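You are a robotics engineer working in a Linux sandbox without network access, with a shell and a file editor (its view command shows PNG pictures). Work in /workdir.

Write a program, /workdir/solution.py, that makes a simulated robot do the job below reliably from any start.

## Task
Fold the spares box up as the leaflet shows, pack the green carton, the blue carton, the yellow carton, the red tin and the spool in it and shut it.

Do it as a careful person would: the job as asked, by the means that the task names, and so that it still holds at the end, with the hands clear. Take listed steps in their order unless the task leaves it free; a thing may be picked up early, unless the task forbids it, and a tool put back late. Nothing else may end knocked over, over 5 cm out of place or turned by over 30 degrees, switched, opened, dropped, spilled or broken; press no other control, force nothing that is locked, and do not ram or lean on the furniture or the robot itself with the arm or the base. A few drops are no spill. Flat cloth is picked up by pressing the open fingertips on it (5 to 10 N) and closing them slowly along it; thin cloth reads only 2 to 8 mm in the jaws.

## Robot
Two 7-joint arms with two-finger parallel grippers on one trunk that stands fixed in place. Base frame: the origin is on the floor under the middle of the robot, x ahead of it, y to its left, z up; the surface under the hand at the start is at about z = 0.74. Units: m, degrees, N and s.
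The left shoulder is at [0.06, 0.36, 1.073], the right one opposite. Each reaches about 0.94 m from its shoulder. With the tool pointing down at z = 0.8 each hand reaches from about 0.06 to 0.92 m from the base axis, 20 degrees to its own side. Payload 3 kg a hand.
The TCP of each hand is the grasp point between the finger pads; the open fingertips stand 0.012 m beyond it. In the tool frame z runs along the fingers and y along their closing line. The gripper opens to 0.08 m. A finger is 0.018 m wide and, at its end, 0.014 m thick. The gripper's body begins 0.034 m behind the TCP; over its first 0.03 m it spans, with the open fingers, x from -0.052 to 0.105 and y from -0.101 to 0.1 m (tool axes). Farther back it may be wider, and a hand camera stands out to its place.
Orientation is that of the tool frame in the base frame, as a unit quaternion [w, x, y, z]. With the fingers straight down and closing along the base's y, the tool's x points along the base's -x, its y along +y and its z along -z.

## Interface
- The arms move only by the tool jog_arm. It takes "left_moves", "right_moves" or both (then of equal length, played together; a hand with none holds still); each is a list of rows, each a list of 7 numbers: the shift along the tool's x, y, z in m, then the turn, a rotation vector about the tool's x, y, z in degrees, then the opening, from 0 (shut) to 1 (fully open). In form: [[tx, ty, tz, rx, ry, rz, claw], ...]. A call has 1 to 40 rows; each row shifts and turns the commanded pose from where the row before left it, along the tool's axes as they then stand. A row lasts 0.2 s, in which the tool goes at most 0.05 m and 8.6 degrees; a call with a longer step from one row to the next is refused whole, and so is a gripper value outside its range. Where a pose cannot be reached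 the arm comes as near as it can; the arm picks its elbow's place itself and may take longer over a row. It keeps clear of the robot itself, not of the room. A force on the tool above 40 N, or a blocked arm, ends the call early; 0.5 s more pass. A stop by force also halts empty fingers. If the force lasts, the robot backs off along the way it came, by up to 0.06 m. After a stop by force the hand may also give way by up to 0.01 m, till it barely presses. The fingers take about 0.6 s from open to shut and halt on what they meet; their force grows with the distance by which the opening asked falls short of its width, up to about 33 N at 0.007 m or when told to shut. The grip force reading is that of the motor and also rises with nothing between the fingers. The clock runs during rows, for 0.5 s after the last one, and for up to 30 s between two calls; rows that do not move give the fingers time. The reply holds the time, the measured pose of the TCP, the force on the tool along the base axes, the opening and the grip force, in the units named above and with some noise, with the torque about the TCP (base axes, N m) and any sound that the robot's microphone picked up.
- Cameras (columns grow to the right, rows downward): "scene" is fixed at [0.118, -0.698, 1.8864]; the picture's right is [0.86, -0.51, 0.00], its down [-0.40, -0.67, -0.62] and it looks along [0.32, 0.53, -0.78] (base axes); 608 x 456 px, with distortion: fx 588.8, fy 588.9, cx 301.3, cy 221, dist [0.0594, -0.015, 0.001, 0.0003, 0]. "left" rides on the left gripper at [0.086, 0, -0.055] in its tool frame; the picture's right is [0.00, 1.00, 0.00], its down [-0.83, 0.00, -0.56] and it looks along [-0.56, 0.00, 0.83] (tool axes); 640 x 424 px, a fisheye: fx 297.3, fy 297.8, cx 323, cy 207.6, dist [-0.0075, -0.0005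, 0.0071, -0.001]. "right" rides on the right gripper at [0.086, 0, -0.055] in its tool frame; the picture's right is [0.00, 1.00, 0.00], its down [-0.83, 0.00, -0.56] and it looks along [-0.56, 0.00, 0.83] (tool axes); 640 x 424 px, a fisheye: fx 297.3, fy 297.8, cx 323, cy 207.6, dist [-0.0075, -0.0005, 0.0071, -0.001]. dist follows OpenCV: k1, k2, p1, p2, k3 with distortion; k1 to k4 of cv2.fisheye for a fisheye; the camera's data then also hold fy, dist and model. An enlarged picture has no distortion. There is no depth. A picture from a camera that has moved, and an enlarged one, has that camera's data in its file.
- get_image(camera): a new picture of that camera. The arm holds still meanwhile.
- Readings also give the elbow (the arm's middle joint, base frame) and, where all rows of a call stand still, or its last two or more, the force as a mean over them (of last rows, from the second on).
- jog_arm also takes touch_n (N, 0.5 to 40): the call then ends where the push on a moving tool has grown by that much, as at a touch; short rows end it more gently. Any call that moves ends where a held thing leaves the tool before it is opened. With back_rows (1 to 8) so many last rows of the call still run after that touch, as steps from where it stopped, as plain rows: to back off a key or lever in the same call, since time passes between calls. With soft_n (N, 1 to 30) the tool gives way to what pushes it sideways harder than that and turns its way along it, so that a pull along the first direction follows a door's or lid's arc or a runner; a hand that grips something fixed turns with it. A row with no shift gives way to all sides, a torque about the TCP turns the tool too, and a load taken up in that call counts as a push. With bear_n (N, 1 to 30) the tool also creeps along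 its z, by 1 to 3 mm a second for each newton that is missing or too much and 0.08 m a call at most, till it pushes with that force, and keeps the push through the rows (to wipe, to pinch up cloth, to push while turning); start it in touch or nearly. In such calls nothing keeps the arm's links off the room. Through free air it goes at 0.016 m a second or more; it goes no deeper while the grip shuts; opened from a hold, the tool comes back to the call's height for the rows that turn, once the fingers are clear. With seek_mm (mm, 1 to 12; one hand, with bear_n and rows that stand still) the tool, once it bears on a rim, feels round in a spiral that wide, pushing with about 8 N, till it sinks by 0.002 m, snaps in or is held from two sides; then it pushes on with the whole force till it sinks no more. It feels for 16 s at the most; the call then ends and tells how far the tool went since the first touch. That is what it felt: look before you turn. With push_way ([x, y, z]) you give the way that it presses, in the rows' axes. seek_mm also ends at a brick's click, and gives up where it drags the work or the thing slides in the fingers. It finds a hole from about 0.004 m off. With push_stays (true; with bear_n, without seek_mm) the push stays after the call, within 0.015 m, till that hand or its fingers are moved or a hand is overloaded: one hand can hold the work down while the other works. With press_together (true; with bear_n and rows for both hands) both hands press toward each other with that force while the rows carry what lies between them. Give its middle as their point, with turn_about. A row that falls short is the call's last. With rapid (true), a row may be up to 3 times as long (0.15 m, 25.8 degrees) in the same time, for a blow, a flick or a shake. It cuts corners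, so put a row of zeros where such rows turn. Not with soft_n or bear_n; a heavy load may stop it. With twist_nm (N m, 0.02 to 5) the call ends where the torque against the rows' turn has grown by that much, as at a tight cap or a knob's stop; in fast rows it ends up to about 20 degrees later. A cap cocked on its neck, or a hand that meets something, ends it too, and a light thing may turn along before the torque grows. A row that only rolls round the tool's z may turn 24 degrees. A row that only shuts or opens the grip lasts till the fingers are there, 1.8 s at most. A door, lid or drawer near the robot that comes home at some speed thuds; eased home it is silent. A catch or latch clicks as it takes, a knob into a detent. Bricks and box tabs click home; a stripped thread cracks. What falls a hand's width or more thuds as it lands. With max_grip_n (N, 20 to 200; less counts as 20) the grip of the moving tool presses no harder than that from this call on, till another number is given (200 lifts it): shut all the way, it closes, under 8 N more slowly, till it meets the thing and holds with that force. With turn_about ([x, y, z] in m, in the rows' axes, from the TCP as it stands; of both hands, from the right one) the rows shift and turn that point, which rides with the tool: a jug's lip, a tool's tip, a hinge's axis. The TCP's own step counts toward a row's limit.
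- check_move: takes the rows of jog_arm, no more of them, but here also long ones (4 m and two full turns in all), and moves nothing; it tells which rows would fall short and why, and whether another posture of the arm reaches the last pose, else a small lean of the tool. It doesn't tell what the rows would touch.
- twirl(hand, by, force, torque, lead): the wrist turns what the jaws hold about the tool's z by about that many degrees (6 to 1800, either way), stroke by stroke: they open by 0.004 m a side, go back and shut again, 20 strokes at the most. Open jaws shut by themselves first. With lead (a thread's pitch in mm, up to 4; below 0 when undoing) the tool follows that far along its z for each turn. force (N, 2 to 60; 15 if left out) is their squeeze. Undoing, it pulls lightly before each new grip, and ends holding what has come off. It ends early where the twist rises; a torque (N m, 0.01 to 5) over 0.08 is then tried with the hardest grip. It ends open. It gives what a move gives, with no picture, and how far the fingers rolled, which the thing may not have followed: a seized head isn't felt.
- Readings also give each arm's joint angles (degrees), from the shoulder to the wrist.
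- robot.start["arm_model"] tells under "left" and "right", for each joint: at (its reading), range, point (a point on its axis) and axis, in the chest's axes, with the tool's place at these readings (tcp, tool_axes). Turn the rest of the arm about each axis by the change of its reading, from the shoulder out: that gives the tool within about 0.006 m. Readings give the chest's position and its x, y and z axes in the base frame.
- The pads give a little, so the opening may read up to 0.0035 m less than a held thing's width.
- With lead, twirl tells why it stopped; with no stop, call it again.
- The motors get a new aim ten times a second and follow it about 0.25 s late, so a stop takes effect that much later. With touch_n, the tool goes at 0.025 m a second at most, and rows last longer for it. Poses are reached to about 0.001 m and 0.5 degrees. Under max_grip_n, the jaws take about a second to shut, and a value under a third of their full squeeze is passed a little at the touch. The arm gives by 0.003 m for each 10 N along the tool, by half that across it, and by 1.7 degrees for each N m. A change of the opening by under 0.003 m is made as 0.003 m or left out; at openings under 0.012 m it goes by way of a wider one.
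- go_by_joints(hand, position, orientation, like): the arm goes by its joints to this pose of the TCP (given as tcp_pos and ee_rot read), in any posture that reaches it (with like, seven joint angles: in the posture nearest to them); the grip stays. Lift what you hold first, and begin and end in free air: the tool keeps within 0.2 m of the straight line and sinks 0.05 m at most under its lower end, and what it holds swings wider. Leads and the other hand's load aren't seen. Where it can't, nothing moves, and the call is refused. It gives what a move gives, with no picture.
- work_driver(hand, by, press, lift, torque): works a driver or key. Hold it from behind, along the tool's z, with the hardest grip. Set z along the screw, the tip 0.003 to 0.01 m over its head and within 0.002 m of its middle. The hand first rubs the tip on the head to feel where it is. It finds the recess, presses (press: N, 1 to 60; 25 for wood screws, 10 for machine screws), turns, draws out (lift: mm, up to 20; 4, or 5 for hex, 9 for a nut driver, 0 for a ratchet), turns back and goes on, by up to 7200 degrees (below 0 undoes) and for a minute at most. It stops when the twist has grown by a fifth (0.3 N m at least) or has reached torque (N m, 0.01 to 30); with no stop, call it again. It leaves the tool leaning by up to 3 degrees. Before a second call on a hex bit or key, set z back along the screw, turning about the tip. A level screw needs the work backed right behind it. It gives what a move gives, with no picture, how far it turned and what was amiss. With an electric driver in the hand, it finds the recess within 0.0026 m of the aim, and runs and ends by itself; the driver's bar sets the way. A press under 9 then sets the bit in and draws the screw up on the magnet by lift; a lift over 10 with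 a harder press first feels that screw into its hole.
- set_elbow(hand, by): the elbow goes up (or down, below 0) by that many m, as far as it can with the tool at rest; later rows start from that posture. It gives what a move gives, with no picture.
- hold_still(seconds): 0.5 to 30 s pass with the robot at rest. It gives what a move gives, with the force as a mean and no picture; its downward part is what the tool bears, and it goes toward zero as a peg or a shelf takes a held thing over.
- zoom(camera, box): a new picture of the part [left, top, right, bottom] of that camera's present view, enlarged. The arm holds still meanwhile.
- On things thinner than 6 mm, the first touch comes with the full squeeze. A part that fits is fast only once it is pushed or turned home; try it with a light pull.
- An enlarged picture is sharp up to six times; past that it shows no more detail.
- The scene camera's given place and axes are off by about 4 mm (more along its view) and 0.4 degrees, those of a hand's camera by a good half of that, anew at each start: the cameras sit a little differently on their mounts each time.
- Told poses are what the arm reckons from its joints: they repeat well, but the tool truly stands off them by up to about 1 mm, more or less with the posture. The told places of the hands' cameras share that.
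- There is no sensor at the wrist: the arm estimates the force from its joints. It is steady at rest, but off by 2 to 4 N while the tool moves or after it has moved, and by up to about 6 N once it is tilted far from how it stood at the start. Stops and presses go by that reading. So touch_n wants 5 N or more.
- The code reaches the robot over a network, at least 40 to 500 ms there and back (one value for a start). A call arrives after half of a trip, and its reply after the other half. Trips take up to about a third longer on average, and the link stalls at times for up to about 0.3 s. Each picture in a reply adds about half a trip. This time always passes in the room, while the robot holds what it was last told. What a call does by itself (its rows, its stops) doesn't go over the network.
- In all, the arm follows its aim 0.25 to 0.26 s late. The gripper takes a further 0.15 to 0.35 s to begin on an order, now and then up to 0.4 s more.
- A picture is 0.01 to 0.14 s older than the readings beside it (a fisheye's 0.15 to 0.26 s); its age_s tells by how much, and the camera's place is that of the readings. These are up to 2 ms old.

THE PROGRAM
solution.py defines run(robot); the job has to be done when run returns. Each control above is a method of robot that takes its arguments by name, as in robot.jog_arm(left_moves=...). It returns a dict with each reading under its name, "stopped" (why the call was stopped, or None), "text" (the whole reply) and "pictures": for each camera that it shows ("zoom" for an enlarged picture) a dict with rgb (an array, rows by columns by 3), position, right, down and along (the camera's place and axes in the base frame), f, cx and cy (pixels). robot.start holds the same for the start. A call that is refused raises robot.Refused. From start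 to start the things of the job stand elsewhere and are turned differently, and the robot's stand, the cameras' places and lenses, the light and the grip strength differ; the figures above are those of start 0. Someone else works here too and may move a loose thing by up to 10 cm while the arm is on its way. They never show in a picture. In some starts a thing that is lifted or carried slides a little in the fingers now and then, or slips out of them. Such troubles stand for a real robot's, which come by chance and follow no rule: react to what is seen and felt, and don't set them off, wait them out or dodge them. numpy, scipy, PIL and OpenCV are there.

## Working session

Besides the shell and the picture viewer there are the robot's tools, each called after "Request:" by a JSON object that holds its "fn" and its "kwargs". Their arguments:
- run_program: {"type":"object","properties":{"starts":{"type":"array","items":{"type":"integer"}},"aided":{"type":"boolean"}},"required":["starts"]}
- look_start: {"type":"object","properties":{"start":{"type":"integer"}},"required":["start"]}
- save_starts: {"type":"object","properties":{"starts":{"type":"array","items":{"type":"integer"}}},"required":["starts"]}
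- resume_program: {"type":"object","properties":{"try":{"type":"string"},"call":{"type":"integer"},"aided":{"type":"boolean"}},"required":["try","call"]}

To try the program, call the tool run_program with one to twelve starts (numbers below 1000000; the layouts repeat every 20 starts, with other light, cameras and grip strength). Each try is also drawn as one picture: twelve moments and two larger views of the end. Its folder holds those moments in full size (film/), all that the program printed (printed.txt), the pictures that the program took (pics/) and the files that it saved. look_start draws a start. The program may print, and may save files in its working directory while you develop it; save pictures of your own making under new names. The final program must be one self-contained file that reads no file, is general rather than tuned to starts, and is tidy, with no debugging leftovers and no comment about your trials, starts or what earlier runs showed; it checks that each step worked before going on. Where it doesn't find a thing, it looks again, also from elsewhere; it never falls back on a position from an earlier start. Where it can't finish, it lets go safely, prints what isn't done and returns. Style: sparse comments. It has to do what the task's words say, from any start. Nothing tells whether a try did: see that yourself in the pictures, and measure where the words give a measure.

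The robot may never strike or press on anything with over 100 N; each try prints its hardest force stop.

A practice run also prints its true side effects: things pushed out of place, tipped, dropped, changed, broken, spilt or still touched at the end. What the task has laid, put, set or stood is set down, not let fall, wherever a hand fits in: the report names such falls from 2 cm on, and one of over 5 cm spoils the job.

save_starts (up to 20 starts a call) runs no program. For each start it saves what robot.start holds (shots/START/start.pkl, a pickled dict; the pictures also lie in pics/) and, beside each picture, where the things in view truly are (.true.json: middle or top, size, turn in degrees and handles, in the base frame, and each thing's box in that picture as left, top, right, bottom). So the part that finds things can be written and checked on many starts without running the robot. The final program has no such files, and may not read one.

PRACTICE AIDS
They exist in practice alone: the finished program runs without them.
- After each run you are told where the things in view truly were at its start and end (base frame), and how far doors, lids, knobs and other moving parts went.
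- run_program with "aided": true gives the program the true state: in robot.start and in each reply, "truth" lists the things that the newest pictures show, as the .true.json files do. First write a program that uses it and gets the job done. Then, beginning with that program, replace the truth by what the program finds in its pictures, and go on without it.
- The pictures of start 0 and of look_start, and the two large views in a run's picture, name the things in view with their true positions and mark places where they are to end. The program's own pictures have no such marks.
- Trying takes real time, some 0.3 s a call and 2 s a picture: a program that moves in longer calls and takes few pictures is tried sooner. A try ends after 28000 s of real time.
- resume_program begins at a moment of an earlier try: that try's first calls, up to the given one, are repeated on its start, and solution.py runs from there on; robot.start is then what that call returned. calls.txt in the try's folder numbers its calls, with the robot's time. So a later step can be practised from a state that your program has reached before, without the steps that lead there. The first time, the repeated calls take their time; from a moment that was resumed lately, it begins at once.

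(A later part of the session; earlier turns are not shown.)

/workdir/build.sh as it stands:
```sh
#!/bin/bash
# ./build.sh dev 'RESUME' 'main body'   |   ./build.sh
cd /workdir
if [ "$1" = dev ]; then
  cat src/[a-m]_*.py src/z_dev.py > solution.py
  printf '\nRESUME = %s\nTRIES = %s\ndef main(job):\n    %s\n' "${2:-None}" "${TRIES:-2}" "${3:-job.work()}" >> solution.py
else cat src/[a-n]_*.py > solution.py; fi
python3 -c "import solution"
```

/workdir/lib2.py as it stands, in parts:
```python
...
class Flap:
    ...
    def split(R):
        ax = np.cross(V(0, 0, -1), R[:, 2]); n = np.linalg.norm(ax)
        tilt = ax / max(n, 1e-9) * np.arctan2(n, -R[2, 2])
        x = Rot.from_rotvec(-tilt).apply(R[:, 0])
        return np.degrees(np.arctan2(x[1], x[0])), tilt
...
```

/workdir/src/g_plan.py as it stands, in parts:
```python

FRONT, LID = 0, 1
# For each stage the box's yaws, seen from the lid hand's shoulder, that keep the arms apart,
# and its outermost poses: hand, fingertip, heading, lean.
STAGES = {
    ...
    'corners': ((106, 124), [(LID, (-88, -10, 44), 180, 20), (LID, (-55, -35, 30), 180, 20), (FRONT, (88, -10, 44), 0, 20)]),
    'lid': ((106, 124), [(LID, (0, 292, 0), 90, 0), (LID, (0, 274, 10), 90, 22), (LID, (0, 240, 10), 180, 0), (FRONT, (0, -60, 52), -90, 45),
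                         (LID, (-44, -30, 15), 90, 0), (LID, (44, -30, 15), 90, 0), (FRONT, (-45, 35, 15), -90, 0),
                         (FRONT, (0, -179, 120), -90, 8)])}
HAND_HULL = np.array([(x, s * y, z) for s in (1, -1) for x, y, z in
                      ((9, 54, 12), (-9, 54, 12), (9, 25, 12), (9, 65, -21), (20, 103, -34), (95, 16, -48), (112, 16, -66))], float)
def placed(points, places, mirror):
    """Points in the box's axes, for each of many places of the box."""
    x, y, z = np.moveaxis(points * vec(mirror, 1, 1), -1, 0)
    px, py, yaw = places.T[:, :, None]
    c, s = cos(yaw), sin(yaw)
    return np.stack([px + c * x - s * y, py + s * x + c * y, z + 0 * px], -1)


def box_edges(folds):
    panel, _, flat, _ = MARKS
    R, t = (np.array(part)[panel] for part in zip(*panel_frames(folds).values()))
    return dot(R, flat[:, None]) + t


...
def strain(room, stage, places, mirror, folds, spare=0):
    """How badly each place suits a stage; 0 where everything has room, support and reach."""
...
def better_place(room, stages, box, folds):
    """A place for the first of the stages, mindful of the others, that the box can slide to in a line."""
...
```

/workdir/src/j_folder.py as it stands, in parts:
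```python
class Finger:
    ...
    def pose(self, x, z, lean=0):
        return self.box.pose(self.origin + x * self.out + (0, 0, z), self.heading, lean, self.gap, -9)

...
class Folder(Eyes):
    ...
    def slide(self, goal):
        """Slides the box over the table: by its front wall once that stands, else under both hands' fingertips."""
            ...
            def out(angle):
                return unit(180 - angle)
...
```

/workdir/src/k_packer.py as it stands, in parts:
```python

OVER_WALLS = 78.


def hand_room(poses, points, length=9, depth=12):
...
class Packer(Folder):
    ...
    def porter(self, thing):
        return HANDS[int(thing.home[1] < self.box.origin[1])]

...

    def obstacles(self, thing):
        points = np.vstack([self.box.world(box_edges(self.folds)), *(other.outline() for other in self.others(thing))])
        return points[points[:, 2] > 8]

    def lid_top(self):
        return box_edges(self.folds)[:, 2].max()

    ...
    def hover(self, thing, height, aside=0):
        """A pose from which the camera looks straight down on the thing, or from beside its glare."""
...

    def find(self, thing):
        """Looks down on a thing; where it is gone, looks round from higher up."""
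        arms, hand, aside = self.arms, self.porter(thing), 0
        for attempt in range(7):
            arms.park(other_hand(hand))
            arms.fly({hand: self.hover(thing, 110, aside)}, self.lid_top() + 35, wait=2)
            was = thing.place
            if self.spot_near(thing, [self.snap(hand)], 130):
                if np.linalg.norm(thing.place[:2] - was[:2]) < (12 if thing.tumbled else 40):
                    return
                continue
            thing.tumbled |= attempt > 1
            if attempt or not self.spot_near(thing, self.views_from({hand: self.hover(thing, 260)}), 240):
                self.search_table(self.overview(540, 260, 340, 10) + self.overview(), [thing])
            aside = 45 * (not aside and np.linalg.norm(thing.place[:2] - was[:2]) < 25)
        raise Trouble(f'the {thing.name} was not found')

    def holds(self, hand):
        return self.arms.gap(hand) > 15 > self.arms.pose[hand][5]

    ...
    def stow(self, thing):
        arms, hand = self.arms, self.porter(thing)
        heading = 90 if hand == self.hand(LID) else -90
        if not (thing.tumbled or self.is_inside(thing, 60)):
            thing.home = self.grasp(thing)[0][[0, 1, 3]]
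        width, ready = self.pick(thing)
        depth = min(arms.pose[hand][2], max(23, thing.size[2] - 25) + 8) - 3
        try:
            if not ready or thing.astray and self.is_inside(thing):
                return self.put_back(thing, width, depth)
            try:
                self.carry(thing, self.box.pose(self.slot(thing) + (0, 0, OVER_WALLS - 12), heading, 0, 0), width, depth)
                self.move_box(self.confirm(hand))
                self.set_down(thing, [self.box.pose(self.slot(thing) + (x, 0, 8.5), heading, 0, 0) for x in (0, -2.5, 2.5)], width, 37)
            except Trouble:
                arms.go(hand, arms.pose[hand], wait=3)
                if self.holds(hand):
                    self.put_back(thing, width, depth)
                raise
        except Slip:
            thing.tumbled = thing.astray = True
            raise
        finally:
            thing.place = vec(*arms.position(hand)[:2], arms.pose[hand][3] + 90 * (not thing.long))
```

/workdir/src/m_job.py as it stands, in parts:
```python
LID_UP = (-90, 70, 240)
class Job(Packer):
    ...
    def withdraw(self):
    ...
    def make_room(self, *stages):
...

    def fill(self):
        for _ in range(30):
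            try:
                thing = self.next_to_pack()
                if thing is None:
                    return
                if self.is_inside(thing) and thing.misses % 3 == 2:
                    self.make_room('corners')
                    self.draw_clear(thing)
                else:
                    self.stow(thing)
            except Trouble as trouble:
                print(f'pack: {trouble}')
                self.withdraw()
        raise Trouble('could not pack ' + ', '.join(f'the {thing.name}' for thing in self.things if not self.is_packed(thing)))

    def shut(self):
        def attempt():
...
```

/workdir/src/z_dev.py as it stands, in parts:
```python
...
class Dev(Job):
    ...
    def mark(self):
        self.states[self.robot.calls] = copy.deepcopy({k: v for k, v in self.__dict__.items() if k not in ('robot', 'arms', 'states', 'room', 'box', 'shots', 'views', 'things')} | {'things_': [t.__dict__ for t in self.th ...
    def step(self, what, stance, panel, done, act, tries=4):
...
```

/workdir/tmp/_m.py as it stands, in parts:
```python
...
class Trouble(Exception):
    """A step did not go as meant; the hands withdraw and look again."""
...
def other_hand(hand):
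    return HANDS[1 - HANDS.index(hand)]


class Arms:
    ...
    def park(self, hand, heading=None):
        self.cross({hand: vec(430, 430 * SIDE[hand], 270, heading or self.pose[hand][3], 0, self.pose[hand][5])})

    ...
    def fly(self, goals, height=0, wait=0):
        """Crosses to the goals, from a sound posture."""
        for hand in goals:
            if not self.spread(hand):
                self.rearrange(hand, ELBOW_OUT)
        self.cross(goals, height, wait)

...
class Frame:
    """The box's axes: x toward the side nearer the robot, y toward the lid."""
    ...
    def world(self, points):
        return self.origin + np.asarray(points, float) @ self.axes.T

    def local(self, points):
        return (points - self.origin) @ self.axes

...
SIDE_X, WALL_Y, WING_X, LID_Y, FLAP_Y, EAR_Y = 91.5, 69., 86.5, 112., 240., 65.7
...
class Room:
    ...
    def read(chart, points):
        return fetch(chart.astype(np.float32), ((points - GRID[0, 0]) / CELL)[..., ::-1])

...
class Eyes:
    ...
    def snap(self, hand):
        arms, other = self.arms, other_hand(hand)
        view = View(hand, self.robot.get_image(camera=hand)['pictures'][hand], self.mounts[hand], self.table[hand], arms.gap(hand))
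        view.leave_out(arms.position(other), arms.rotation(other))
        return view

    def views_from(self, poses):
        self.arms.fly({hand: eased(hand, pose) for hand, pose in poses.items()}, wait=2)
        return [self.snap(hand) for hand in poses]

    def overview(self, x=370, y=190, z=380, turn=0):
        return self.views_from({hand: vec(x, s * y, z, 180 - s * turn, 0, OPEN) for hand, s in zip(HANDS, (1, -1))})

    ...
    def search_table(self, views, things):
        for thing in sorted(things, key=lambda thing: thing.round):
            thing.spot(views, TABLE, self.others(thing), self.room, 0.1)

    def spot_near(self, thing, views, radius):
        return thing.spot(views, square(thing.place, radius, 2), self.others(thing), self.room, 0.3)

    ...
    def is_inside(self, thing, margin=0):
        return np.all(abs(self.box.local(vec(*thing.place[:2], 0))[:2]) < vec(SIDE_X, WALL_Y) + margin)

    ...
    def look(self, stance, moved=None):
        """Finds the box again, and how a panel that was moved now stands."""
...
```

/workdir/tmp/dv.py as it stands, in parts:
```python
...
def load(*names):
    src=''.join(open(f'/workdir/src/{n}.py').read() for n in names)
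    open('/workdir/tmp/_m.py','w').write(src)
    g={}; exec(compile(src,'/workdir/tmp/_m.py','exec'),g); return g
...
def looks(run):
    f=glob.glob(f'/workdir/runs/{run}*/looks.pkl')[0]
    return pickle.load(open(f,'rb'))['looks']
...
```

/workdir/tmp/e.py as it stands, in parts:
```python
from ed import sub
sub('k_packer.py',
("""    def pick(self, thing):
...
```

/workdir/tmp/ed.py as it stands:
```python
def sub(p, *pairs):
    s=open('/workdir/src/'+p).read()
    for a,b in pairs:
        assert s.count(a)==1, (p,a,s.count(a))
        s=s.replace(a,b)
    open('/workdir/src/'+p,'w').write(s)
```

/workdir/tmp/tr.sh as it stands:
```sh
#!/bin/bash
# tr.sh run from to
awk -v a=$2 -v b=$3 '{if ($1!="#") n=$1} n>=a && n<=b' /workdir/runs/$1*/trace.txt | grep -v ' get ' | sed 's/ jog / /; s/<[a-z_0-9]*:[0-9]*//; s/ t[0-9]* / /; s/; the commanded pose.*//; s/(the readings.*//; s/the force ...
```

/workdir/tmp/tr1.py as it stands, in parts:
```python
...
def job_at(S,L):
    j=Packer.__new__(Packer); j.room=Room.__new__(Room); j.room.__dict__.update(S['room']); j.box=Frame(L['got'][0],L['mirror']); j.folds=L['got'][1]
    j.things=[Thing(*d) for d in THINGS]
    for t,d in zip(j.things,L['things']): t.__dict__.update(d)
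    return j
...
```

```bash
cd /workdir; cat tmp/plan.py; cat tmp/tr1.py | head -40; cat tmp/dv.py; ls runs | tail -30 | tr '\n' ' '
```

```text
from dry import *
import multiprocessing as mp
ROOMS=pickle.load(open('rooms.pkl','rb'))
class Plan(Dry):
    def make_room(s,*stages):
        goal=better_place(s.room,stages,s.box,s.folds)
        if goal is not None:
            s.robot.tag='slide '+stages[0]; s.slide(goal); s.look((-90,)); s.text+=' %s>%d,%d,%d'%(stages[0][:2],*goal.place)
        n=strain(s.room,stages[0],s.box.place[None],s.box.mirror,s.folds)[0]
        if n>=10: s.text+=f' !{stages[0][:2]}{n:.0f}'
def one(k):
    r,p,th=ROOMS[k]; job=Plan(p,1 if cos(p[2])<0 else -1); job.room=Room.__new__(Room); job.room.__dict__.update(r); job.text='%d: %d,%d,%d'%(k,*p)
    job.robot.tag='survey'; job.overview(540,260,340,10); job.overview(); job.watch(-90); job.work()
    bad=[f"{t[-12:]}:{key}{v[key]:.0f}" for t,v in judge(job.robot).items() for key,b in dict(clear=v['clear']<(9 if 'tuck' in v['wc'] else 20 if 'front wall' in t else 24),q6=v['q6']<15 and t!='survey',q7=v['q7']<5,err=v['err']>5).items() if b]
    return job.text+' '+' '.join(bad)
if __name__=='__main__':
    with mp.Pool(2) as pool: print('\n'.join(pool.map(one,sorted(ROOMS))))
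from dv import *
import numpy as np, sys
G=load('a_base','b_model','c_view','d_fit','e_room','f_things','g_plan','h_eyes','j_folder','k_packer'); globals().update(G)
def job_at(S,L):
    j=Packer.__new__(Packer); j.room=Room.__new__(Room); j.room.__dict__.update(S['room']); j.box=Frame(L['got'][0],L['mirror']); j.folds=L['got'][1]
    j.things=[Thing(*d) for d in THINGS]
    for t,d in zip(j.things,L['things']): t.__dict__.update(d)
    return j
if __name__=='__main__':
  for f in sorted(glob.glob('/workdir/runs/09[56]*/looks.pkl')):
    S=pickle.load(open(f,'rb')); out=[]
    for L in S['looks']:
        if L['tag'][0]=='find':
            j=job_at(S,L); t=[t for t in j.things if t.name==L['tag'][1]][0]
            if j.is_inside(t): continue
            if not hasattr(j.room,'rims'): j.room.rims=np.zeros((0,3))
            hand=j.porter(t); p,w=j.grasp(t); p[2]=44
            goal=j.box.pose(j.slot(t)+(0,0,66),90 if hand==j.hand(LID) else -90,0,w)
            r=j.route(t,p,goal,np.hypot(*t.size[:2])/2,20)
            hull=placed(HAND_HULL,r[:,[0,1,3]],1); room=(j.room.read(j.room.tall,hull[...,:2])+0.3*(r[:,2:3]-hull[...,2])).min()
            out.append(f"{t.name[:3]} a{j.awkward(hand,r).max():.0f} r{room:.0f} z{r[:,2].max():.0f}")
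    print(f.split('/')[-2][9:],*out,sep=' | ')
import sys, pickle, glob, os, time
sys.path.insert(0,'/workdir')
def load(*names):
    src=''.join(open(f'/workdir/src/{n}.py').read() for n in names)
    open('/workdir/tmp/_m.py','w').write(src)
    g={}; exec(compile(src,'/workdir/tmp/_m.py','exec'),g); return g
def surveys():
    for f in sorted(glob.glob('/workdir/runs/0[45][09]_start*/data.pkl')):
        D=[d for d in pickle.load(open(f,'rb')) if d['tag']!='z1']
        T={t['name']:t for d in D for t in d['truth']}
        yield f.split('/')[-2][9:], D, T
def looks(run):
    f=glob.glob(f'/workdir/runs/{run}*/looks.pkl')[0]
    return pickle.load(open(f,'rb'))['looks']
def overlay(g,view,frame,folds,scale=1,col=(0,255,0)):
    import cv2, numpy as np
    im=cv2.resize(view.picture['rgb'],None,fx=scale,fy=scale,interpolation=cv2.INTER_CUBIC)
    if frame is None: return im
    fr=g['panel_frames'](folds); eye=frame.local(view.eye)
    for (R,t),(*_,o) in zip(fr.values(),g['PANELS'].values()):
        for a,b in zip(o,np.roll(o,-1,0)):
            n=max(2,int(np.linalg.norm(b-a)/6)); p=g['lifted'](np.linspace(a,b,n),1.5)@R.T+t
            px=view.project(frame.world(p))[~g['hidden'](p,eye,fr)]
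            for q in (px+0.5)*scale-0.5: cv2.circle(im,tuple(int(v) for v in np.round(q)),0 if scale<2 else 1,col,-1)
    return im
def sheet(ims,cols,name):
    import cv2, numpy as np
    ims=list(ims)
    while len(ims)%cols: ims.append(ims[0]*0)
    cv2.imwrite('/workdir/tmp/'+name,np.vstack([np.hstack(ims[i:i+cols]) for i in range(0,len(ims),cols)])[...,::-1])
092_start0 093_start60 093_start62 093_start64 094_start1 095_start80 095_start82 095_start84 095_start96 096_start101 096_start103 096_start105 096_start106 096_start107 096_start108 097_start106 098_start109 098_start110 098_start111 098_start112 098_start113 098_start114 098_start115 098_start117 098_start118 098_start119 099_start115 100_start115 101_start115 102_start115 
```

```bash
cd /workdir; cat > tmp/e1.py <<'EOF'
import sys; sys.path.insert(0,'tmp')
from ed import sub
sub('g_plan.py',
("""    'lid': ((106, 124),""","""    'aside': ((92, 150), [(FRONT, (0, -65, 28), 0, 0), (FRONT, (60, 0, 3), 0, 0)]),
    'lid': ((106, 124),"""))
open('/workdir/src/g_plan.py','a').write('''

def place_away(room, point, box, folds):
    """A place to slide to that leaves the hand room at a point in the box's shadow."""
    steps = np.mgrid[-160:161:20., -200:201:20., -30:31:10.].reshape(3, -1).T
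    cost = 0.05 * np.linalg.norm(steps * (1, 1, 3), axis=1)
    for share in (0.25, 0.5, 0.75, 1):
        places = box.place + share * steps
        distance = np.linalg.norm(placed(box_edges(folds)[::4], places, box.mirror)[..., :2] - point[:2], axis=-1).min(1)
        cost += strain(room, 'aside', places, box.mirror, folds)
    return Frame(box.place + steps[np.argmin(cost - np.minimum(distance, 140))], box.mirror)
''')
EOF
python3 tmp/e1.py; cd tmp; cat > pa.py <<'EOF'
from tr1 import *
for f in sorted(glob.glob('/workdir/runs/09[568]*/looks.pkl')):
    S=pickle.load(open(f,'rb')); L=[L for L in S['looks'] if L['tag'][0]=='find']
    if not L: continue
    j=job_at(S,L[0]); out=[]
    for p in ((0,150,0),(-110,150,0),(110,150,0),(-125,0,0)):
        t0=time.time(); w=j.box.world(p); g=place_away(j.room,w,j.box,j.folds)
        d=np.linalg.norm(g.world(box_edges(j.folds))[:,:2]-w[:2],axis=1).min()
        out.append(f"{(g.place-j.box.place).round().astype(int)} d{d:.0f} {g.local(w)[:2].round().astype(int)} s{strain(j.room,'aside',g.place[None],g.mirror,j.folds)[0]:.0f}")
    print(f.split('/')[-2][9:],j.box.mirror,*out,f'{time.time()-t0:.1f}',sep='|')
EOF
OPENBLAS_NUM_THREADS=1 python3 pa.py
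```

```text
80|1|[-60 200  20] d140 [-36 331] s0|[-80  60 -10] d145 [-234  127] s0|[80  0 20] d143 [234 115] s0|[-100   40    0] d140 [-232  -12] s0|0.2
82|1|[120   0  30] d104 [194 114] s4|[-40  40 -10] d103 [-190  141] s4|[80  0 20] d144 [235 107] s0|[-120  -60   20] d143 [-235  -22] s0|0.1
84|-1|[-100  120  -20] d65 [-23   3] s0|[-140    0   10] d147 [-239   36] s0|[ 60 140   0] d142 [234  62] s0|[-140   20    0] d143 [-234  -90] s0|0.1
96|1|[160 140 -10] d159 [ 46 348] s0|[160 140 -10] d139 [-63 329] s0|[80  0 20] d144 [235 102] s0|[-120  -80   20] d147 [-239  -35] s0|0.1
101|1|[140 120  30] d139 [207 259] s0|[-80  60 -10] d143 [-234  116] s0|[80  0 20] d143 [232 123] s0|[-80  80   0] d144 [-236   22] s0|0.1
103|1|[100 160  10] d143 [ 52 335] s0|[-80  60 -10] d143 [-234  116] s0|[ 60 -20  30] d140 [232  59] s0|[-80  80   0] d144 [-236   21] s0|0.1
105|1|[ 160 -200   10] d140 [232  -4] s0|[-80  60 -10] d146 [-234  132] s0|[80  0 20] d144 [234 110] s0|[-100   40    0] d141 [-233   -6] s0|0.1
106|1|[100 -20  30] d86 [176 117] s0|[-80  60 -10] d143 [-234  116] s0|[80  0 20] d143 [232 122] s0|[-100   60    0] d150 [-241   -6] s0|0.1
107|1|[140 120  30] d139 [200 265] s0|[-100   60    0] d139 [-226  138] s0|[80  0 20] d142 [231 126] s0|[-80  80   0] d145 [-237   16] s0|0.1
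108|1|[120 180   0] d177 [  9 366] s0|[-80  60 -10] d144 [-234  121] s0|[ 80 -40  20] d150 [241  80] s0|[-100   40    0] d139 [-231  -18] s0|0.1
109|1|[-140  200    0] d147 [-223  250] s0|[-80  60 -10] d145 [-234  122] s0|[60 40 30] d140 [230 116] s0|[-100   40    0] d140 [-231  -17] s0|0.1
110|1|[100  40  30] d87 [174 171] s0|[-120   40    0] d144 [-234  123] s0|[80  0 20] d143 [233 118] s0|[-100   40    0] d140 [-231  -17] s0|0.1
111|1|[-120  200    0] d139 [-205  260] s0|[-80  60 -10] d145 [-234  122] s0|[80  0 20] d143 [233 118] s0|[-100   40    0] d140 [-231  -17] s0|0.1
112|1|[-20 180  30] d121 [119 306] s0|[-20 120 -20] d145 [-232  198] s2|[80  0 20] d142 [233  89] s0|[ -60 -160  -20] d142 [ -90 -211] s0|0.1
113|1|[-100  140   30] d87 [-12 278] s0|[-80  60 -10] d146 [-234  132] s0|[  60 -160    0] d140 [232  30] s0|[-100   40    0] d141 [-233   -6] s0|0.1
114|1|[-140  100    0] d85 [-172  163] s2|[-100   60    0] d140 [-227  150] s0|[   0 -200  -10] d122 [214  16] s0|[-100   40    0] d139 [-231  -18] s0|0.1
117|1|[100 160  10] d142 [ 61 333] s0|[-80  60 -10] d144 [-234  121] s0|[80  0 20] d143 [233 119] s0|[-80  80   0] d143 [-235   27] s0|0.1
118|1|[ 120 -200   20] d106 [198 -41] s0|[-80  60 -10] d145 [-234  127] s0|[ 80 -20  20] d146 [237  95] s0|[-100   40    0] d140 [-232  -11] s0|0.1
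119|1|[120  80  30] d110 [193 213] s0|[-100   60    0] d140 [-227  149] s0|[80  0 20] d143 [233 119] s0|[-100   40    0] d139 [-231  -18] s0|0.1
```

```bash
cd /workdir; cat > tmp/e1.py <<'EOF'
import sys; sys.path.insert(0,'tmp')
from ed import sub
s=open('/workdir/src/g_plan.py').read()
s=s[:s.index('def place_away')]+'''def place_away(room, point, box, folds):
    """A place that leaves the hand room at a point by the box, and that it can slide to without touching that point."""
    steps, edges = np.mgrid[-160:161:20., -200:201:20., -30:31:10.].reshape(3, -1).T, box_edges(folds)[::4]
    cost = 0.05 * np.linalg.norm(steps * (1, 1, 3), axis=1)
    for share in np.linspace(0.125, 1, 8):
        places = box.place + share * steps
        distances = np.linalg.norm(placed(edges, places, box.mirror)[..., :2] - point[:2], axis=-1)
        cost += strain(room, 'aside', places, box.mirror, folds) + np.maximum(40 - distances[:, edges[:, 2] < 30].min(1), 0) ** 2
    return Frame(box.place + steps[np.argmin(cost - np.minimum(distances.min(1), 140))], box.mirror)
'''
open('/workdir/src/g_plan.py','w').write(s)
EOF
python3 tmp/e1.py; cd tmp; sed -i 's/((0,150,0),(-110,150,0),(110,150,0),(-125,0,0))/((0,150,0),(60,150,0))/' pa.py; OPENBLAS_NUM_THREADS=1 python3 pa.py
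```

```text
80|1|[-60 200  20] d140 [-36 331] s0|[120 -20  20] d139 [229 117] s0|0.2
82|1|[120   0  30] d104 [194 114] s4|[100  40  30] d142 [231 126] s0|0.2
84|-1|[20 20  0] d37 [ 28 143] s0|[ 0 20 10] d38 [ 46 143] s0|0.3
96|1|[160 140 -10] d159 [ 46 348] s0|[120   0  20] d138 [228 119] s0|0.2
101|1|[140 120  30] d139 [207 259] s0|[120  40  30] d156 [244 148] s0|0.3
103|1|[100 160  10] d143 [ 52 335] s0|[100 180  20] d150 [161 319] s0|0.3
105|1|[100 140  30] d126 [187 260] s9|[100  20  30] d138 [228 111] s0|0.3
106|1|[100 -20  30] d86 [176 117] s0|[100  20  30] d136 [225 127] s0|0.3
107|1|[140 120  30] d139 [200 265] s0|[120   0  30] d156 [246 114] s0|0.2
108|1|[-160  140    0] d123 [-209  187] s0|[ 80 140  30] d129 [204 242] s0|0.3
109|1|[-140  200    0] d147 [-223  250] s0|[80 60 30] d119 [206 161] s0|0.2
110|1|[100  40  30] d87 [174 171] s0|[100  20  30] d137 [227 121] s0|0.3
111|1|[-120  200    0] d139 [-205  260] s0|[100  20  30] d137 [227 121] s0|0.2
112|1|[-20 180  30] d121 [119 306] s0|[160 -40  10] d154 [245  97] s0|0.2
113|1|[-100  140   30] d87 [-12 278] s0|[40 60 30] d84 [172 156] s0|0.2
114|1|[-140   80    0] d74 [-161  146] s0|[40  0 20] d60 [147 128] s0|0.2
117|1|[100 160  10] d142 [ 61 333] s0|[120 -20  30] d156 [247  83] s0|0.2
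118|1|[ 60 140  30] d97 [140 268] s0|[100 -40  30] d134 [225  56] s3|0.2
119|1|[120  80  30] d110 [193 213] s0|[100  20  30] d137 [226 122] s0|0.2
```

```bash
cd /workdir; cat > tmp/e1.py <<'EOF'
import sys; sys.path.insert(0,'tmp')
from ed import sub
sub('g_plan.py',
("""    'lid': ((106, 124), [(LID, (0, 292, 0), 90, 0), (LID, (0, 274, 10), 90, 22), (LID, (0, 240, 10), 180, 0), (FRONT, (0, -60, 52), -90, 45),
                         (LID, (-44, -30, 15), 90, 0), (LID, (44, -30, 15), 90, 0), (FRONT, (-45, 35, 15), -90, 0),
                         (FRONT, (0, -179, 120), -90, 8)])}
""","""    'pack': ((100, 132), AT_SLOTS),
    'lid': ((106, 124), [(LID, (0, 292, 0), 90, 0), (LID, (0, 274, 10), 90, 22), (LID, (0, 240, 10), 180, 0),
                         (FRONT, (0, -60, 52), -90, 45), (FRONT, (0, -179, 120), -90, 8), *AT_SLOTS])}
"""),
("FRONT, LID = 0, 1\n","FRONT, LID = 0, 1\nAT_SLOTS = [(LID, (-44, -30, 15), 90, 0), (LID, (44, -30, 15), 90, 0), (FRONT, (-45, 35, 15), -90, 0)]\n"),
("""    return Frame(box.place + steps[np.argmin(cost - np.minimum(distances.min(1), 140))], box.mirror)
""","""    best = steps[np.argmin(cost - np.minimum(distances.min(1), 140))]
    return Frame(box.place + best, box.mirror) if best.any() else None
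"""))
sub('k_packer.py',
("OVER_WALLS = 78.\n","OVER_WALLS = 78.\nLID_UP = (-90, 70, 240)\n"),
("""    def find(self, thing):
        \"\"\"Looks down on a thing; where it is gone, looks round from higher up.\"\"\"
        arms, hand, aside = self.arms, self.porter(thing), 0
        for attempt in range(7):
            arms.park(other_hand(hand))
""","""    def uncover(self, thing):
        \"\"\"Slides the box away from a thing that lies under its lid or close to a wall.\"\"\"
        edges = self.box.world(box_edges(self.folds))
        if self.is_inside(thing) or min(np.linalg.norm(edges[:, :2] - thing.place[:2], axis=1) - 0.35 * edges[:, 2]) > 15:
            return
        thing.tumbled = thing.astray = True
        goal = place_away(self.room, thing.place, self.box, self.folds)
        if goal:
            self.slide(goal)
            self.look(LID_UP)

    def find(self, thing):
        \"\"\"Looks down on a thing; where it is gone, looks round from higher up and under the lid.\"\"\"
        arms, hand, aside = self.arms, self.porter(thing), 0
        for attempt in range(7):
            if attempt and not aside:
                self.uncover(thing)
            arms.park(other_hand(hand))
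"""),
("""                self.search_table(self.overview(540, 260, 340, 10) + self.overview(), [thing])
""","""                views = self.overview(540, 260, 340, 10) + self.overview()
                arms.park(self.hand(FRONT))
                self.search_table(views + self.views_from({self.hand(LID): self.box.pose((0, 290, 200), 90)}), [thing])
"""))
EOF
python3 tmp/e1.py; grep -n "aside" src/k_packer.py
```

```text
71:    def hover(self, thing, height, aside=0):
74:        poses = np.array([(*thing.place[:2] - (69 - aside) * unit(h), height, h, 0, OPEN) for h in range(0, 360, 15)])
110:        arms, hand, aside = self.arms, self.porter(thing), 0
112:            if attempt and not aside:
115:            arms.fly({hand: self.hover(thing, 110, aside)}, self.lid_top() + 35, wait=2)
126:            aside = 45 * (not aside and np.linalg.norm(thing.place[:2] - was[:2]) < 25)
```

```bash
cd /workdir; cat > tmp/e1.py <<'EOF'
import sys; sys.path.insert(0,'tmp')
from ed import sub
s=open('/workdir/src/k_packer.py').read()
a,b=s.index('    def uncover'),s.index('    def holds')
s=s[:a]+'''    def uncover(self, thing):
        """Slides the box away from a thing that lies under its lid or close to a wall; tells whether it did."""
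        edges = self.box.world(box_edges(self.folds))
        room = min(np.linalg.norm(edges[:, :2] - thing.place[:2], axis=1) - 0.35 * edges[:, 2])
        goal = room < 15 and not self.is_inside(thing, 10) and place_away(self.room, thing.place, self.box, self.folds)
        if goal:
            thing.tumbled = thing.astray = True
            self.slide(goal)
            self.look(LID_UP)
        return bool(goal)

    def search_round(self, thing):
        views = self.overview(540, 260, 340, 10) + self.overview()
        self.arms.park(self.hand(FRONT))
        under_lid = self.views_from({self.hand(LID): self.box.pose((0, 290, 200), 90)})
        self.search_table(views + under_lid, [thing])
        self.uncover(thing)

    def find(self, thing):
        """Looks down on a thing; where it is gone, looks round from higher up."""
        arms, hand, aside = self.arms, self.porter(thing), 0
        for attempt in range(7):
            arms.park(other_hand(hand))
            arms.fly({hand: self.hover(thing, 110, aside)}, self.lid_top() + 35, wait=2)
            was = thing.place
            if self.spot_near(thing, [self.snap(hand)], 130):
                if np.linalg.norm(thing.place[:2] - was[:2]) < (12 if thing.tumbled else 40) and not self.uncover(thing):
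                    return
                continue
            thing.tumbled |= attempt > 1
            if attempt or not self.spot_near(thing, self.views_from({hand: self.hover(thing, 260)}), 240):
                self.search_round(thing)
            aside = 45 * (not aside and np.linalg.norm(thing.place[:2] - was[:2]) < 25)
        raise Trouble(f'the {thing.name} was not found')

'''+s[b:]
open('/workdir/src/k_packer.py','w').write(s)
sub('k_packer.py',
("            if not ready or thing.astray and self.is_inside(thing):\n",
 "            if not ready or thing.astray and (self.is_inside(thing) or better_place(self.room, ['pack'], self.box, self.folds)):\n"))
sub('m_job.py',
("\n\nLID_UP = (-90, 70, 240)\n",""),
("""        self.look(LID_UP)
        for thing in sorted""","""        self.look(LID_UP)
        if not any(thing.astray for thing in self.things):
            self.make_room('pack', 'lid')
        for thing in sorted"""))
EOF
python3 tmp/e1.py; head -8 src/m_job.py; tail -3 src/k_packer.py; TRIES=4 ./build.sh dev '("098_start114",660)' "job.fill(); job.shut()"; tmp/tr.sh 098_start114 648 662 200
```

```text
class Job(Packer):
    seated = False
    to_do = ('fold the walls', 'fold up the lid', 'pack the things', 'shut the lid')

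    def step(self, what, stance, panel, done, act, tries=4):
        """Looks, acts and looks again until the step is seen to be done."""
            raise
        finally:
            thing.place = vec(*arms.position(hand)[:2], arms.pose[hand][3] + 90 * (not thing.long))
648 stow:1552 r[-62.3,209.3,184.9] e[0.2,-0.3,0.0] F[-1,1,-1] g0 | box[-1,-1,1]
649 release:262 r[-62.0,208.9,209.8] e[0.6,-0.7,-0.1] F[-1,0,-2] g0 | box[-1,-1,1]
650 withdraw:1590 r[-78.0,234.2,270.4] e[-0.3,-0.2,0.6] F[-1,2,-2] g0 | box[-1,-1,1]
651 release:262 l[311.4,-193.2,295.9] e[0.2,0.0,0.2] F[-2,1,-2] g80 | box[-1,-1,1]
652 withdraw:1590 l[327.0,-219.1,356.1] e[-0.2,-0.3,0.2] F[-2,1,-1] g80 | box[-1,-1,1]
653 set spread:222
654 watch:929 l[238.9,-198.3,356.0] e[0.4,-1.0,0.1] F[2,1,0] g80 r[-72.4,254.5,270.5] e[-0.1,-0.1,0.2] F[0,0,0] g80 | box[-1,-1,1]
655 watch:929 l[129.0,-142.6,356.0] e[-0.5,0.2,0.1] F[0,0,0] g80 r[-46.5,241.4,270.4] e[-0.1,0.1,0.1] F[-1,0,-1] g80 | box[-1,-1,1]
656 set spread:222
657 watch:929 l[-0.1,-54.2,355.5] e[-0.1,0.8,-0.4] F[0,0,0] g80 r[-0.3,194.5,270.6] e[-0.3,-0.5,0.3] F[-1,1,0] g80 | box[-1,-1,1]
658 watch:929 l[-0.1,-54.1,251.2] e[-0.1,0.9,-0.8] F[-2,0,1] g80 r[-1.0,194.8,252.6] e[-1.0,-0.2,0.6] F[-1,0,-1] g80 | box[-1,-1,1]
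   # look 2 fit 0.52  err [-1.3  0.2 -0.2] []
661 park:209 l[102.1,-101.1,269.7] e[-0.3,0.5,-0.3] F[-3,3,2] g80 | box[-1,-1,0]
662 park:209 l[205.2,-148.4,269.8] e[-0.4,0.5,-0.2] F[-3,1,0] g80 | box[-1,-1,0]
```

Request:
{"fn": "resume_program", "kwargs": {"try": "098_start114", "call": 660, "aided": true}}

```text
start 114: the program ran to its end; ended at 1462 s after 268 calls; force stops 1, the hardest at 40 N; side effects: none; picture: runs/103_start114/film.png
truly, at the start (base frame, m): spares box middle [0.552, 0.031, 0.741], turned -176.0 degrees; green carton middle [0.607, 0.334, 0.757], turned 175.0 degrees; spares box inside top [0.552, 0.029, 0.743], turned -176.0 degrees; blue carton middle [0.615, 0.414, 0.757], turned 175.0 degrees; yellow carton middle [0.621, 0.489, 0.756], turned 175.0 degrees; red tin middle [0.495, -0.45, 0.755], turned 170.0 degrees; spool middle [0.513, -0.351, 0.756], turned 170.0 degrees; grey spares tray middle [0.614, 0.409, 0.747], turned 175.0 degrees; spares box lid middle [0.565, -0.145, 0.741], turned to -0.0 degrees (shut 90.0, open 0.0); spares box right lid wing middle [0.462, -0.155, 0.741], turned to 0.0 degrees (shut 90.0, open 0.0); spares box back wall middle [0.559, -0.06, 0.741], turned to -0.0 degrees (shut 90.0, open 0.0); spares box right back ear middle [0.446, -0.067, 0.741], turned to 0.0 degrees (shut 90.0, open 0.0); spares box lid flap middle [0.571, -0.226, 0.741], turned to 0.0 degrees (shut 90.0, open 0.0); spares box left lid wing middle [0.668, -0.14, 0.741], turned to 0.0 degrees (shut 90.0, open 0.0); spares box right side middle [0.439, 0.023, 0.741], turned to 0.0 degrees (shut 90.0, open 0.0); spares box inner wall middle [0.542, 0.17, 0.741], turned to -0.0 degrees (shut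 90.0, open 0.0)
truly, at the end (base frame, m): spares box middle [0.464, 0.181, 0.741], turned 167.0 degrees; green carton middle [0.607, 0.334, 0.757], turned 175.0 degrees; spares box inside top [0.463, 0.179, 0.743], turned 167.0 degrees; blue carton middle [0.418, 0.152, 0.756], turned 168.0 degrees; yellow carton middle [0.495, 0.131, 0.755], turned 168.0 degrees; red tin middle [0.431, 0.217, 0.754], turned 119.0 degrees; spool middle [0.512, -0.347, 0.756], turned 167.0 degrees; spares box wall top middle [0.478, 0.245, 0.785], turned to 86.0 degrees (shut 90.0, open 0.0); spares box front wall middle [0.479, 0.248, 0.763], turned to 89.3 degrees (shut 90.0, open 0.0); spares box inner wall middle [0.477, 0.241, 0.764], turned to 93.0 degrees (shut 90.0, open 0.0); spares box right side middle [0.374, 0.201, 0.763], turned to 88.8 degrees (shut 90.0, open 0.0); spares box right back ear middle [0.383, 0.129, 0.763], turned to 82.9 degrees (shut 90.0, open 0.0); spares box left side middle [0.553, 0.16, 0.763], turned to 88.9 degrees (shut 90.0, open 0.0); spares box back wall middle [0.444, 0.095, 0.752], turned to 29.8 degrees (shut 90.0, open 0.0); spares box right lid wing middle [0.347, 0.062, 0.822], turned to 88.6 degrees (shut 90.0, open 0.0); spares box left back ear middle [0.515, 0.099, 0.763], turned to 82.5 degrees (shut 90.0, open 0.0)
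truly, parts that move: spares box lid turns from 90 (shut) to 0 (open) degrees: -0 at the start, -0.1 to 37.3 on the way, 15.6 at the end; spares box right lid wing turns from 90 (shut) to 0 (open) degrees: 0 at the start, 0 to 165.3 on the way, 88.6 at the end; spares box back wall turns from 90 (shut) to 0 (open) degrees: -0 at the start, -0.2 to 32.3 on the way, 29.8 at the end; spares box right back ear turns from 90 (shut) to 0 (open) degrees: 0 at the start, -26.3 to 159.3 on the way, 82.9 at the end; spares box lid flap turns from 90 (shut) to 0 (open) degrees: 0 at the start, 0 to 108.6 on the way, 53.4 at the end; spares box left lid wing turns from 90 (shut) to 0 (open) degrees: 0 at the start, 0 to 168.8 on the way, 89.9 at the end; spares box right side turns from 90 (shut) to 0 (open) degrees: 0 at the start, 0 to 145.6 on the way, 88.8 at the end; spares box inner wall turns from 90 (shut) to 0 (open) degrees: -0 at the start, -0 to 109.1 on the way, 93 at the end
734 find red tin 4 (44, 44, 22) local [-237.  126.    0.] err [0.1 0.8] -72 z11 tilt180
pack: a pose was out of reach
  at call 812
pack: a pose was out of reach
  at call 831
pack: a pose was out of reach
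  at call 850
pack: a pose was out of reach
  at call 870
pack: a pose was out of reach
  at call 890
pack: a pose was out of reach
  at call 909
pack: a pose was out of reach
CRASH KeyError('too many misses') [('run', 1861), ('main', 1872), ('fill', 1708), ('withdraw', 1845)]
```

```bash
cd /workdir; tmp/tr.sh 103_start114 660 832 260 | grep -E "#|STOP|reach|EDGE|pick|carry|set_down|rearr" | cut -c1-330
```

```text
   # look 2 fit 0.52  err [-1.5  0.1 -0.2] []
   # slide [593. 102. 149.] [453. 182. 149.]
   # look 2 fit 0.52  err [-2.   0.   0.5] []
   # find red tin 4 (44, 44, 22) local [-237.  126.    0.] err [0.1 0.8] -72 z11 tilt180
735 pick:1543 r[-237.2,126.2,73.1] e[-0.1,-0.3,0.1] F[-1,0,0] g70 | box[-2,-1,-1]
736 pick:1544 r[-237.1,126.5,23.4] e[-0.1,0.1,0.4] F[0,0,1] g70 | box[-2,-1,-1]
737 pick:1547 r[-237.2,126.6,23.5] e[-0.1,0.2,0.5] F[0,0,1] g70 | box[-2,-1,-1]
738 pick:1548 r[-237.2,126.6,23.4] e[-0.1,0.2,0.4] F[0,0,1] g42 | box[-2,-1,-1]
   # route -237,126,44,51 -260,202,44,49 -283,278,44,46 -305,354,59,43 -328,430,59,40 -351,506,59,37
739 carry:1560 r[-237.7,126.5,44.4] e[-0.6,0.1,0.4] F[-1,1,-2] g42 | box[-2,-1,-1]
740 carry:1561 r[-356.4,524.8,48.9] e[0.3,0.3,-1.1] F[0,0,-1] g42 | box[-2,-1,-1]
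742 set_down:1567 r[-356.5,524.7,27.6] e[0.2,0.2,7.1] F[-2,0,1] g42 | box[-2,-1,-1] STOP stopped in row 2 (right hand): changed by as much as was asked
743 set_down:1573 r[-356.6,524.8,27.5] e[-0.1,0.1,-0.1] F[-2,1,0] g60 | box[-2,-1,-1]
744 set_down:1574 r[-356.2,525.1,77.0] e[0.3,0.4,-0.6] F[-2,1,-2] g60 | box[-2,-1,-1]
   # look 2 fit 0.52  err [-2.3  0.1  0.5] []
   # slide [453. 184. 149.] [463. 181. 167.]
   # look 2 fit 0.52  err [-2.   0.2  0.2] []
   # find red tin 1 (44, 44, 22) local [-170.  607.    0.] err [-0.4  0. ] -57 z15 tilt180
790 pick:1543 r[-169.2,607.1,72.9] e[0.4,0.4,-0.1] F[-1,0,-2] g70 | box[-2,-0,-0]
791 pick:1544 r[-169.2,606.4,22.8] e[0.5,-0.3,-0.2] F[-1,1,1] g70 | box[-2,-0,-0]
792 pick:1547 r[-169.3,606.4,23.1] e[0.4,-0.2,0.1] F[-1,1,1] g70 | box[-2,-0,-0]
793 pick:1548 r[-169.3,606.4,23.0] e[0.4,-0.2,0.0] F[-1,1,1] g42 | box[-2,-0,-0]
   # route -170,607,44,19 -168,543,59,33 -166,480,59,47 -164,417,59,62 -162,353,44,76 -160,290,44,90 -160,211,125,90 -160,131,99,90 -160,51,44,90 -160,-28,44,90 -80,-28,76,90 -1,-28,76,90
794 carry:1560 r[-169.3,606.6,44.5] e[0.3,-0.0,0.5] F[0,2,-3] g42 | box[-2,-0,-0]
795 carry:1561 r[-160.5,52.0,43.7] e[-199.5,80.0,-34.3] F[-1,2,1] g42 | box[-2,-0,-0]
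796 carry:1561 r[38.3,-29.0,78.8] e[-0.7,-1.0,0.8] F[0,1,-3] g42 | box[-2,-0,-0]
   # confirm 0.34 [-1.  -0.8  0. ]
799 set_down:1567 r[38.4,-28.7,22.0] e[-0.6,-0.7,1.5] F[0,1,0] g42 | box[-3,-1,0]
800 set_down:1573 r[38.1,-28.6,20.8] e[-0.9,-0.6,0.3] F[0,1,0] g47 | box[-2,-2,0]
801 set_down:1574 r[37.6,-28.5,71.5] e[-1.4,-0.5,1.0] F[0,1,-1] g47 | box[-2,-2,0]
   # look 2 fit 0.52  err [-2.1  0.   0.5] []
812 find:1501 r[68.7,-88.5,145.8] e[-0.8,1.3,35.8] F[0,1,0] g80 | box[-2,-0,-1] // right hand out of reach,approached as far as the arm can: row 4 (row 4: the arm would meet the other arm; short by 0.036 m and 0.0 degrees) Q[[-113,77,113,148,-63,90,-65],[32,76
   # find red tin 0 (44, 44, 22) local [ 38. -28.   0.] err [ 0.3 -0.1] 49 z14 tilt180
813 release:262 l[84.6,-236.0,271.6] e[0.1,-0.1,-23.5] F[-1,1,-1] g80 | box[-2,-0,-1] // left hand out of reach,approached as far as the arm can: row 2 (row 2: the arm would meet the other arm; short by 0.004 m and 0.0 degrees) Q[[-113,76,114,148,-63,90,-65],[
814 release:262 l[84.6,-236.0,271.6] e[0.0,0.0,-12.0] F[-1,1,-1] g80 | box[-2,-0,-1] // left hand out of reach,approached as far as the arm can: row 1 (row 1: the arm would meet the other arm; short by 0.004 m and 0.0 degrees) Q[[-113,76,114,148,-63,90,-65],[3
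815 release:262 l[84.6,-236.0,271.6] e[0.0,0.0,-12.0] F[-1,1,-1] g80 | box[-2,-0,-1] // left hand out of reach,approached as far as the arm can: row 1 (row 1: the arm would meet the other arm; short by 0.004 m and 0.0 degrees) Q[[-113,76,114,148,-63,90,-65],[3
   # look 2 fit 0.52 nbe=87 err [-1.9  0.1  0.5] []
831 find:1501 r[70.1,-87.8,140.1] e[0.6,1.9,30.1] F[-1,1,0] g80 | box[-2,-0,-1] // right hand out of reach,approached as far as the arm can: row 4 (row 4: the arm would meet the other arm; short by 0.03 m and 0.0 degrees) Q[[-114,73,114,149,-61,87,-66],[32,76,
   # find red tin 0 (44, 44, 22) local [ 38. -28.   0.] err [0.5 0.1] 49 z14 tilt180
832 release:262 l[85.6,-236.9,272.8] e[0.0,-0.2,-22.3] F[1,0,1] g80 | box[-2,-0,-1] // left hand out of reach,approached as far as the arm can: row 2 (row 2: the arm would meet the other arm; short by 0.004 m and 0.0 degrees) Q[[-114,73,114,148,-61,88,-66],[32
```

```bash
cd /workdir; cat > tmp/e1.py <<'EOF'
import sys; sys.path.insert(0,'tmp')
from ed import sub
sub('g_plan.py',
("""    'pack': ((100, 132), AT_SLOTS),
    'lid': ((106, 124), [(LID, (0, 292, 0), 90, 0), (LID, (0, 274, 10), 90, 22), (LID, (0, 240, 10), 180, 0),
                         (FRONT, (0, -60, 52), -90, 45), (FRONT, (0, -179, 120), -90, 8), *AT_SLOTS])}
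""","""    'lid': ((106, 124), [(LID, (0, 292, 0), 90, 0), (LID, (0, 274, 10), 90, 22), (LID, (0, 240, 10), 180, 0),
                         (LID, (-44, -30, 15), 90, 0), (LID, (44, -30, 15), 90, 0), (FRONT, (-45, 35, 15), -90, 0),
                         (FRONT, (0, -60, 52), -90, 45), (FRONT, (0, -179, 120), -90, 8)])}
"""),
("AT_SLOTS = [(LID, (-44, -30, 15), 90, 0), (LID, (44, -30, 15), 90, 0), (FRONT, (-45, 35, 15), -90, 0)]\n",""))
sub('k_packer.py',
("(self.is_inside(thing) or better_place(self.room, ['pack'], self.box, self.folds))","(self.is_inside(thing) or self.is_aside())"),
("""    def obstacles(self, thing):""","""    def is_aside(self):
        \"\"\"Whether the box has left the place where it is packed.\"\"\"
        ends = (0, -WALL_Y, 0), (0, LID_Y, 0)
        return abs(self.box.world(ends) - self.stand.world(ends)).max() > 35

    def obstacles(self, thing):"""))
sub('m_job.py',
("""        if not any(thing.astray for thing in self.things):
            self.make_room('pack', 'lid')
""","""        if self.is_aside() and not any(thing.astray for thing in self.things):
            self.slide(self.stand)
            self.look(LID_UP)
"""),
("""    def fill(self):
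""","""    def fill(self):
        self.stand = self.box
"""))
sub('z_dev.py',("not in ('robot', 'arms', 'states',","not in ('stand', 'robot', 'arms', 'states',"))
EOF
python3 tmp/e1.py; TRIES=4 ./build.sh dev '("098_start114",660)' "job.fill(); job.shut()"
```

```text
(no output)
```

Request:
{"fn": "resume_program", "kwargs": {"try": "098_start114", "call": 660, "aided": true}}

```text
start 114: the program ran to its end; ended at 1501 s after 271 calls; force stops 0; side effects: none; picture: runs/104_start114/film.png
truly, at the start (base frame, m): spares box middle [0.552, 0.031, 0.741], turned -176.0 degrees; green carton middle [0.607, 0.334, 0.757], turned 175.0 degrees; spares box inside top [0.552, 0.029, 0.743], turned -176.0 degrees; blue carton middle [0.615, 0.414, 0.757], turned 175.0 degrees; yellow carton middle [0.621, 0.489, 0.756], turned 175.0 degrees; red tin middle [0.495, -0.45, 0.755], turned 170.0 degrees; spool middle [0.513, -0.351, 0.756], turned 170.0 degrees; grey spares tray middle [0.614, 0.409, 0.747], turned 175.0 degrees; spares box lid middle [0.565, -0.145, 0.741], turned to -0.0 degrees (shut 90.0, open 0.0); spares box right lid wing middle [0.462, -0.155, 0.741], turned to 0.0 degrees (shut 90.0, open 0.0); spares box back wall middle [0.559, -0.06, 0.741], turned to -0.0 degrees (shut 90.0, open 0.0); spares box right back ear middle [0.446, -0.067, 0.741], turned to 0.0 degrees (shut 90.0, open 0.0); spares box lid flap middle [0.571, -0.226, 0.741], turned to 0.0 degrees (shut 90.0, open 0.0); spares box left lid wing middle [0.668, -0.14, 0.741], turned to 0.0 degrees (shut 90.0, open 0.0); spares box right side middle [0.439, 0.023, 0.741], turned to 0.0 degrees (shut 90.0, open 0.0); spares box inner wall middle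 [0.542, 0.17, 0.741], turned to -0.0 degrees (shut 90.0, open 0.0)
truly, at the end (base frame, m): spares box inside top [0.59, 0.095, 0.743], turned 149.0 degrees; spares box wall top middle [0.625, 0.153, 0.785], turned to 86.3 degrees (shut 90.0, open 0.0); spares box lid middle [0.587, 0.091, 0.782], turned to 95.3 degrees (shut 90.0, open 0.0); spares box inner wall middle [0.623, 0.15, 0.764], turned to 92.7 degrees (shut 90.0, open 0.0); spares box front wall middle [0.627, 0.156, 0.763], turned to 89.3 degrees (shut 90.0, open 0.0); spares box lid flap middle [0.621, 0.146, 0.762], turned to 84.2 degrees (shut 90.0, open 0.0); spares box right side middle [0.512, 0.144, 0.763], turned to 89.6 degrees (shut 90.0, open 0.0); spares box left side middle [0.669, 0.05, 0.763], turned to 89.6 degrees (shut 90.0, open 0.0); spares box back wall middle [0.555, 0.037, 0.763], turned to 87.2 degrees (shut 90.0, open 0.0); spares box leaflet middle [0.82, -0.097, 0.873], turned -91.0 degrees; grey spares tray middle [0.614, 0.409, 0.747], turned 175.0 degrees; black spares tray middle [0.504, -0.401, 0.747], turned 170.0 degrees
truly, parts that move: spares box lid turns from 90 (shut) to 0 (open) degrees: -0 at the start, -0 to 95.3 on the way, 95.3 at the end; spares box right lid wing turns from 90 (shut) to 0 (open) degrees: 0 at the start, 0 to 88.6 on the way, 87.9 at the end; spares box back wall turns from 90 (shut) to 0 (open) degrees: -0 at the start, -0 to 90.6 on the way, 87.2 at the end; spares box right back ear turns from 90 (shut) to 0 (open) degrees: 0 at the start, 0 to 90 on the way, 89.4 at the end; spares box lid flap turns from 90 (shut) to 0 (open) degrees: 0 at the start, 0 to 93.3 on the way, 84.2 at the end; spares box left lid wing turns from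 90 (shut) to 0 (open) degrees: 0 at the start, 0 to 89.9 on the way, 88.7 at the end; spares box right side turns from 90 (shut) to 0 (open) degrees: 0 at the start, 0 to 89.6 on the way, 89.6 at the end; spares box inner wall turns from 90 (shut) to 0 (open) degrees: -0 at the start, -0 to 93.3 on the way, 92.7 at the end
733 find red tin 4 (44, 44, 22) local [-237.  126.    0.] err [0.1 0.8] -72 z11 tilt180
DONE 931
```

```bash
cd /workdir; cat > tmp/e1.py <<'EOF'
import sys; sys.path.insert(0,'tmp')
from ed import sub
sub('k_packer.py',
("""        raise Trouble(f'the {thing.name} was not found')
""","""        thing.misses += 5
        raise Trouble(f'the {thing.name} was not found')
"""))
sub('m_job.py',
("""                print(f'pack: {trouble}')
                self.withdraw()
""","""                print(f'pack: {trouble}')
                self.withdraw()
                if max(thing.misses for thing in self.things) > 15:
                    break
"""),
("    seated = False\n","    seated, stand = False, None\n"))
EOF
python3 tmp/e1.py; ./build.sh; awk 'length>125 {print FILENAME": "FNR": "length}' solution.py | wc -l;  awk 'length>130 {print FNR": "length}' solution.py | tr '\n' ' '; python3 -m pyflakes solution.py 2>&1 | head; wc solution.py; cd tmp; OPENBLAS_NUM_THREADS=1 timeout 550 python3 plan.py
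```

```text
13
543: 138 569: 131 686: 132 830: 132 929: 131 1170: 131 1469: 133 1604: 135 
python3.13: No module named pyflakes
 1743 10939 87239 solution.py
1: 690,-70,-178 si>633,-10,-223 ne>563,-20,-193 wi>724,26,-220 li>675,2,-214 
2: 486,154,174 si>499,144,149 !si16 ne>569,134,182 fa>394,166,170 wi>478,184,164 li>478,174,158 
4: 500,117,24 ne>577,86,4 fa>472,69,-5 wi>584,-4,31 
6: 597,-31,148 fa>515,-20,155 wi>613,19,146 
9: 661,50,179 si>586,47,155 fa>530,44,158 wi>649,69,149 
10: 493,60,-176 si>502,29,-199 wi>565,82,-211 
13: 438,39,173 ne>538,36,170 fa>447,40,182 wi>538,79,155 
14: 552,31,-176 si>519,7,-217 ne>554,32,-199 fa>484,64,-199 wi>603,117,-211 
16: 488,143,-173 si>503,112,-211 ne>566,137,-193 fa>468,148,-184 wi>510,201,-199 
17: 598,43,-152 si>561,54,-199 wi>610,65,-211 
19: 566,-16,155 fa>502,16,164 wi>572,62,149 
```

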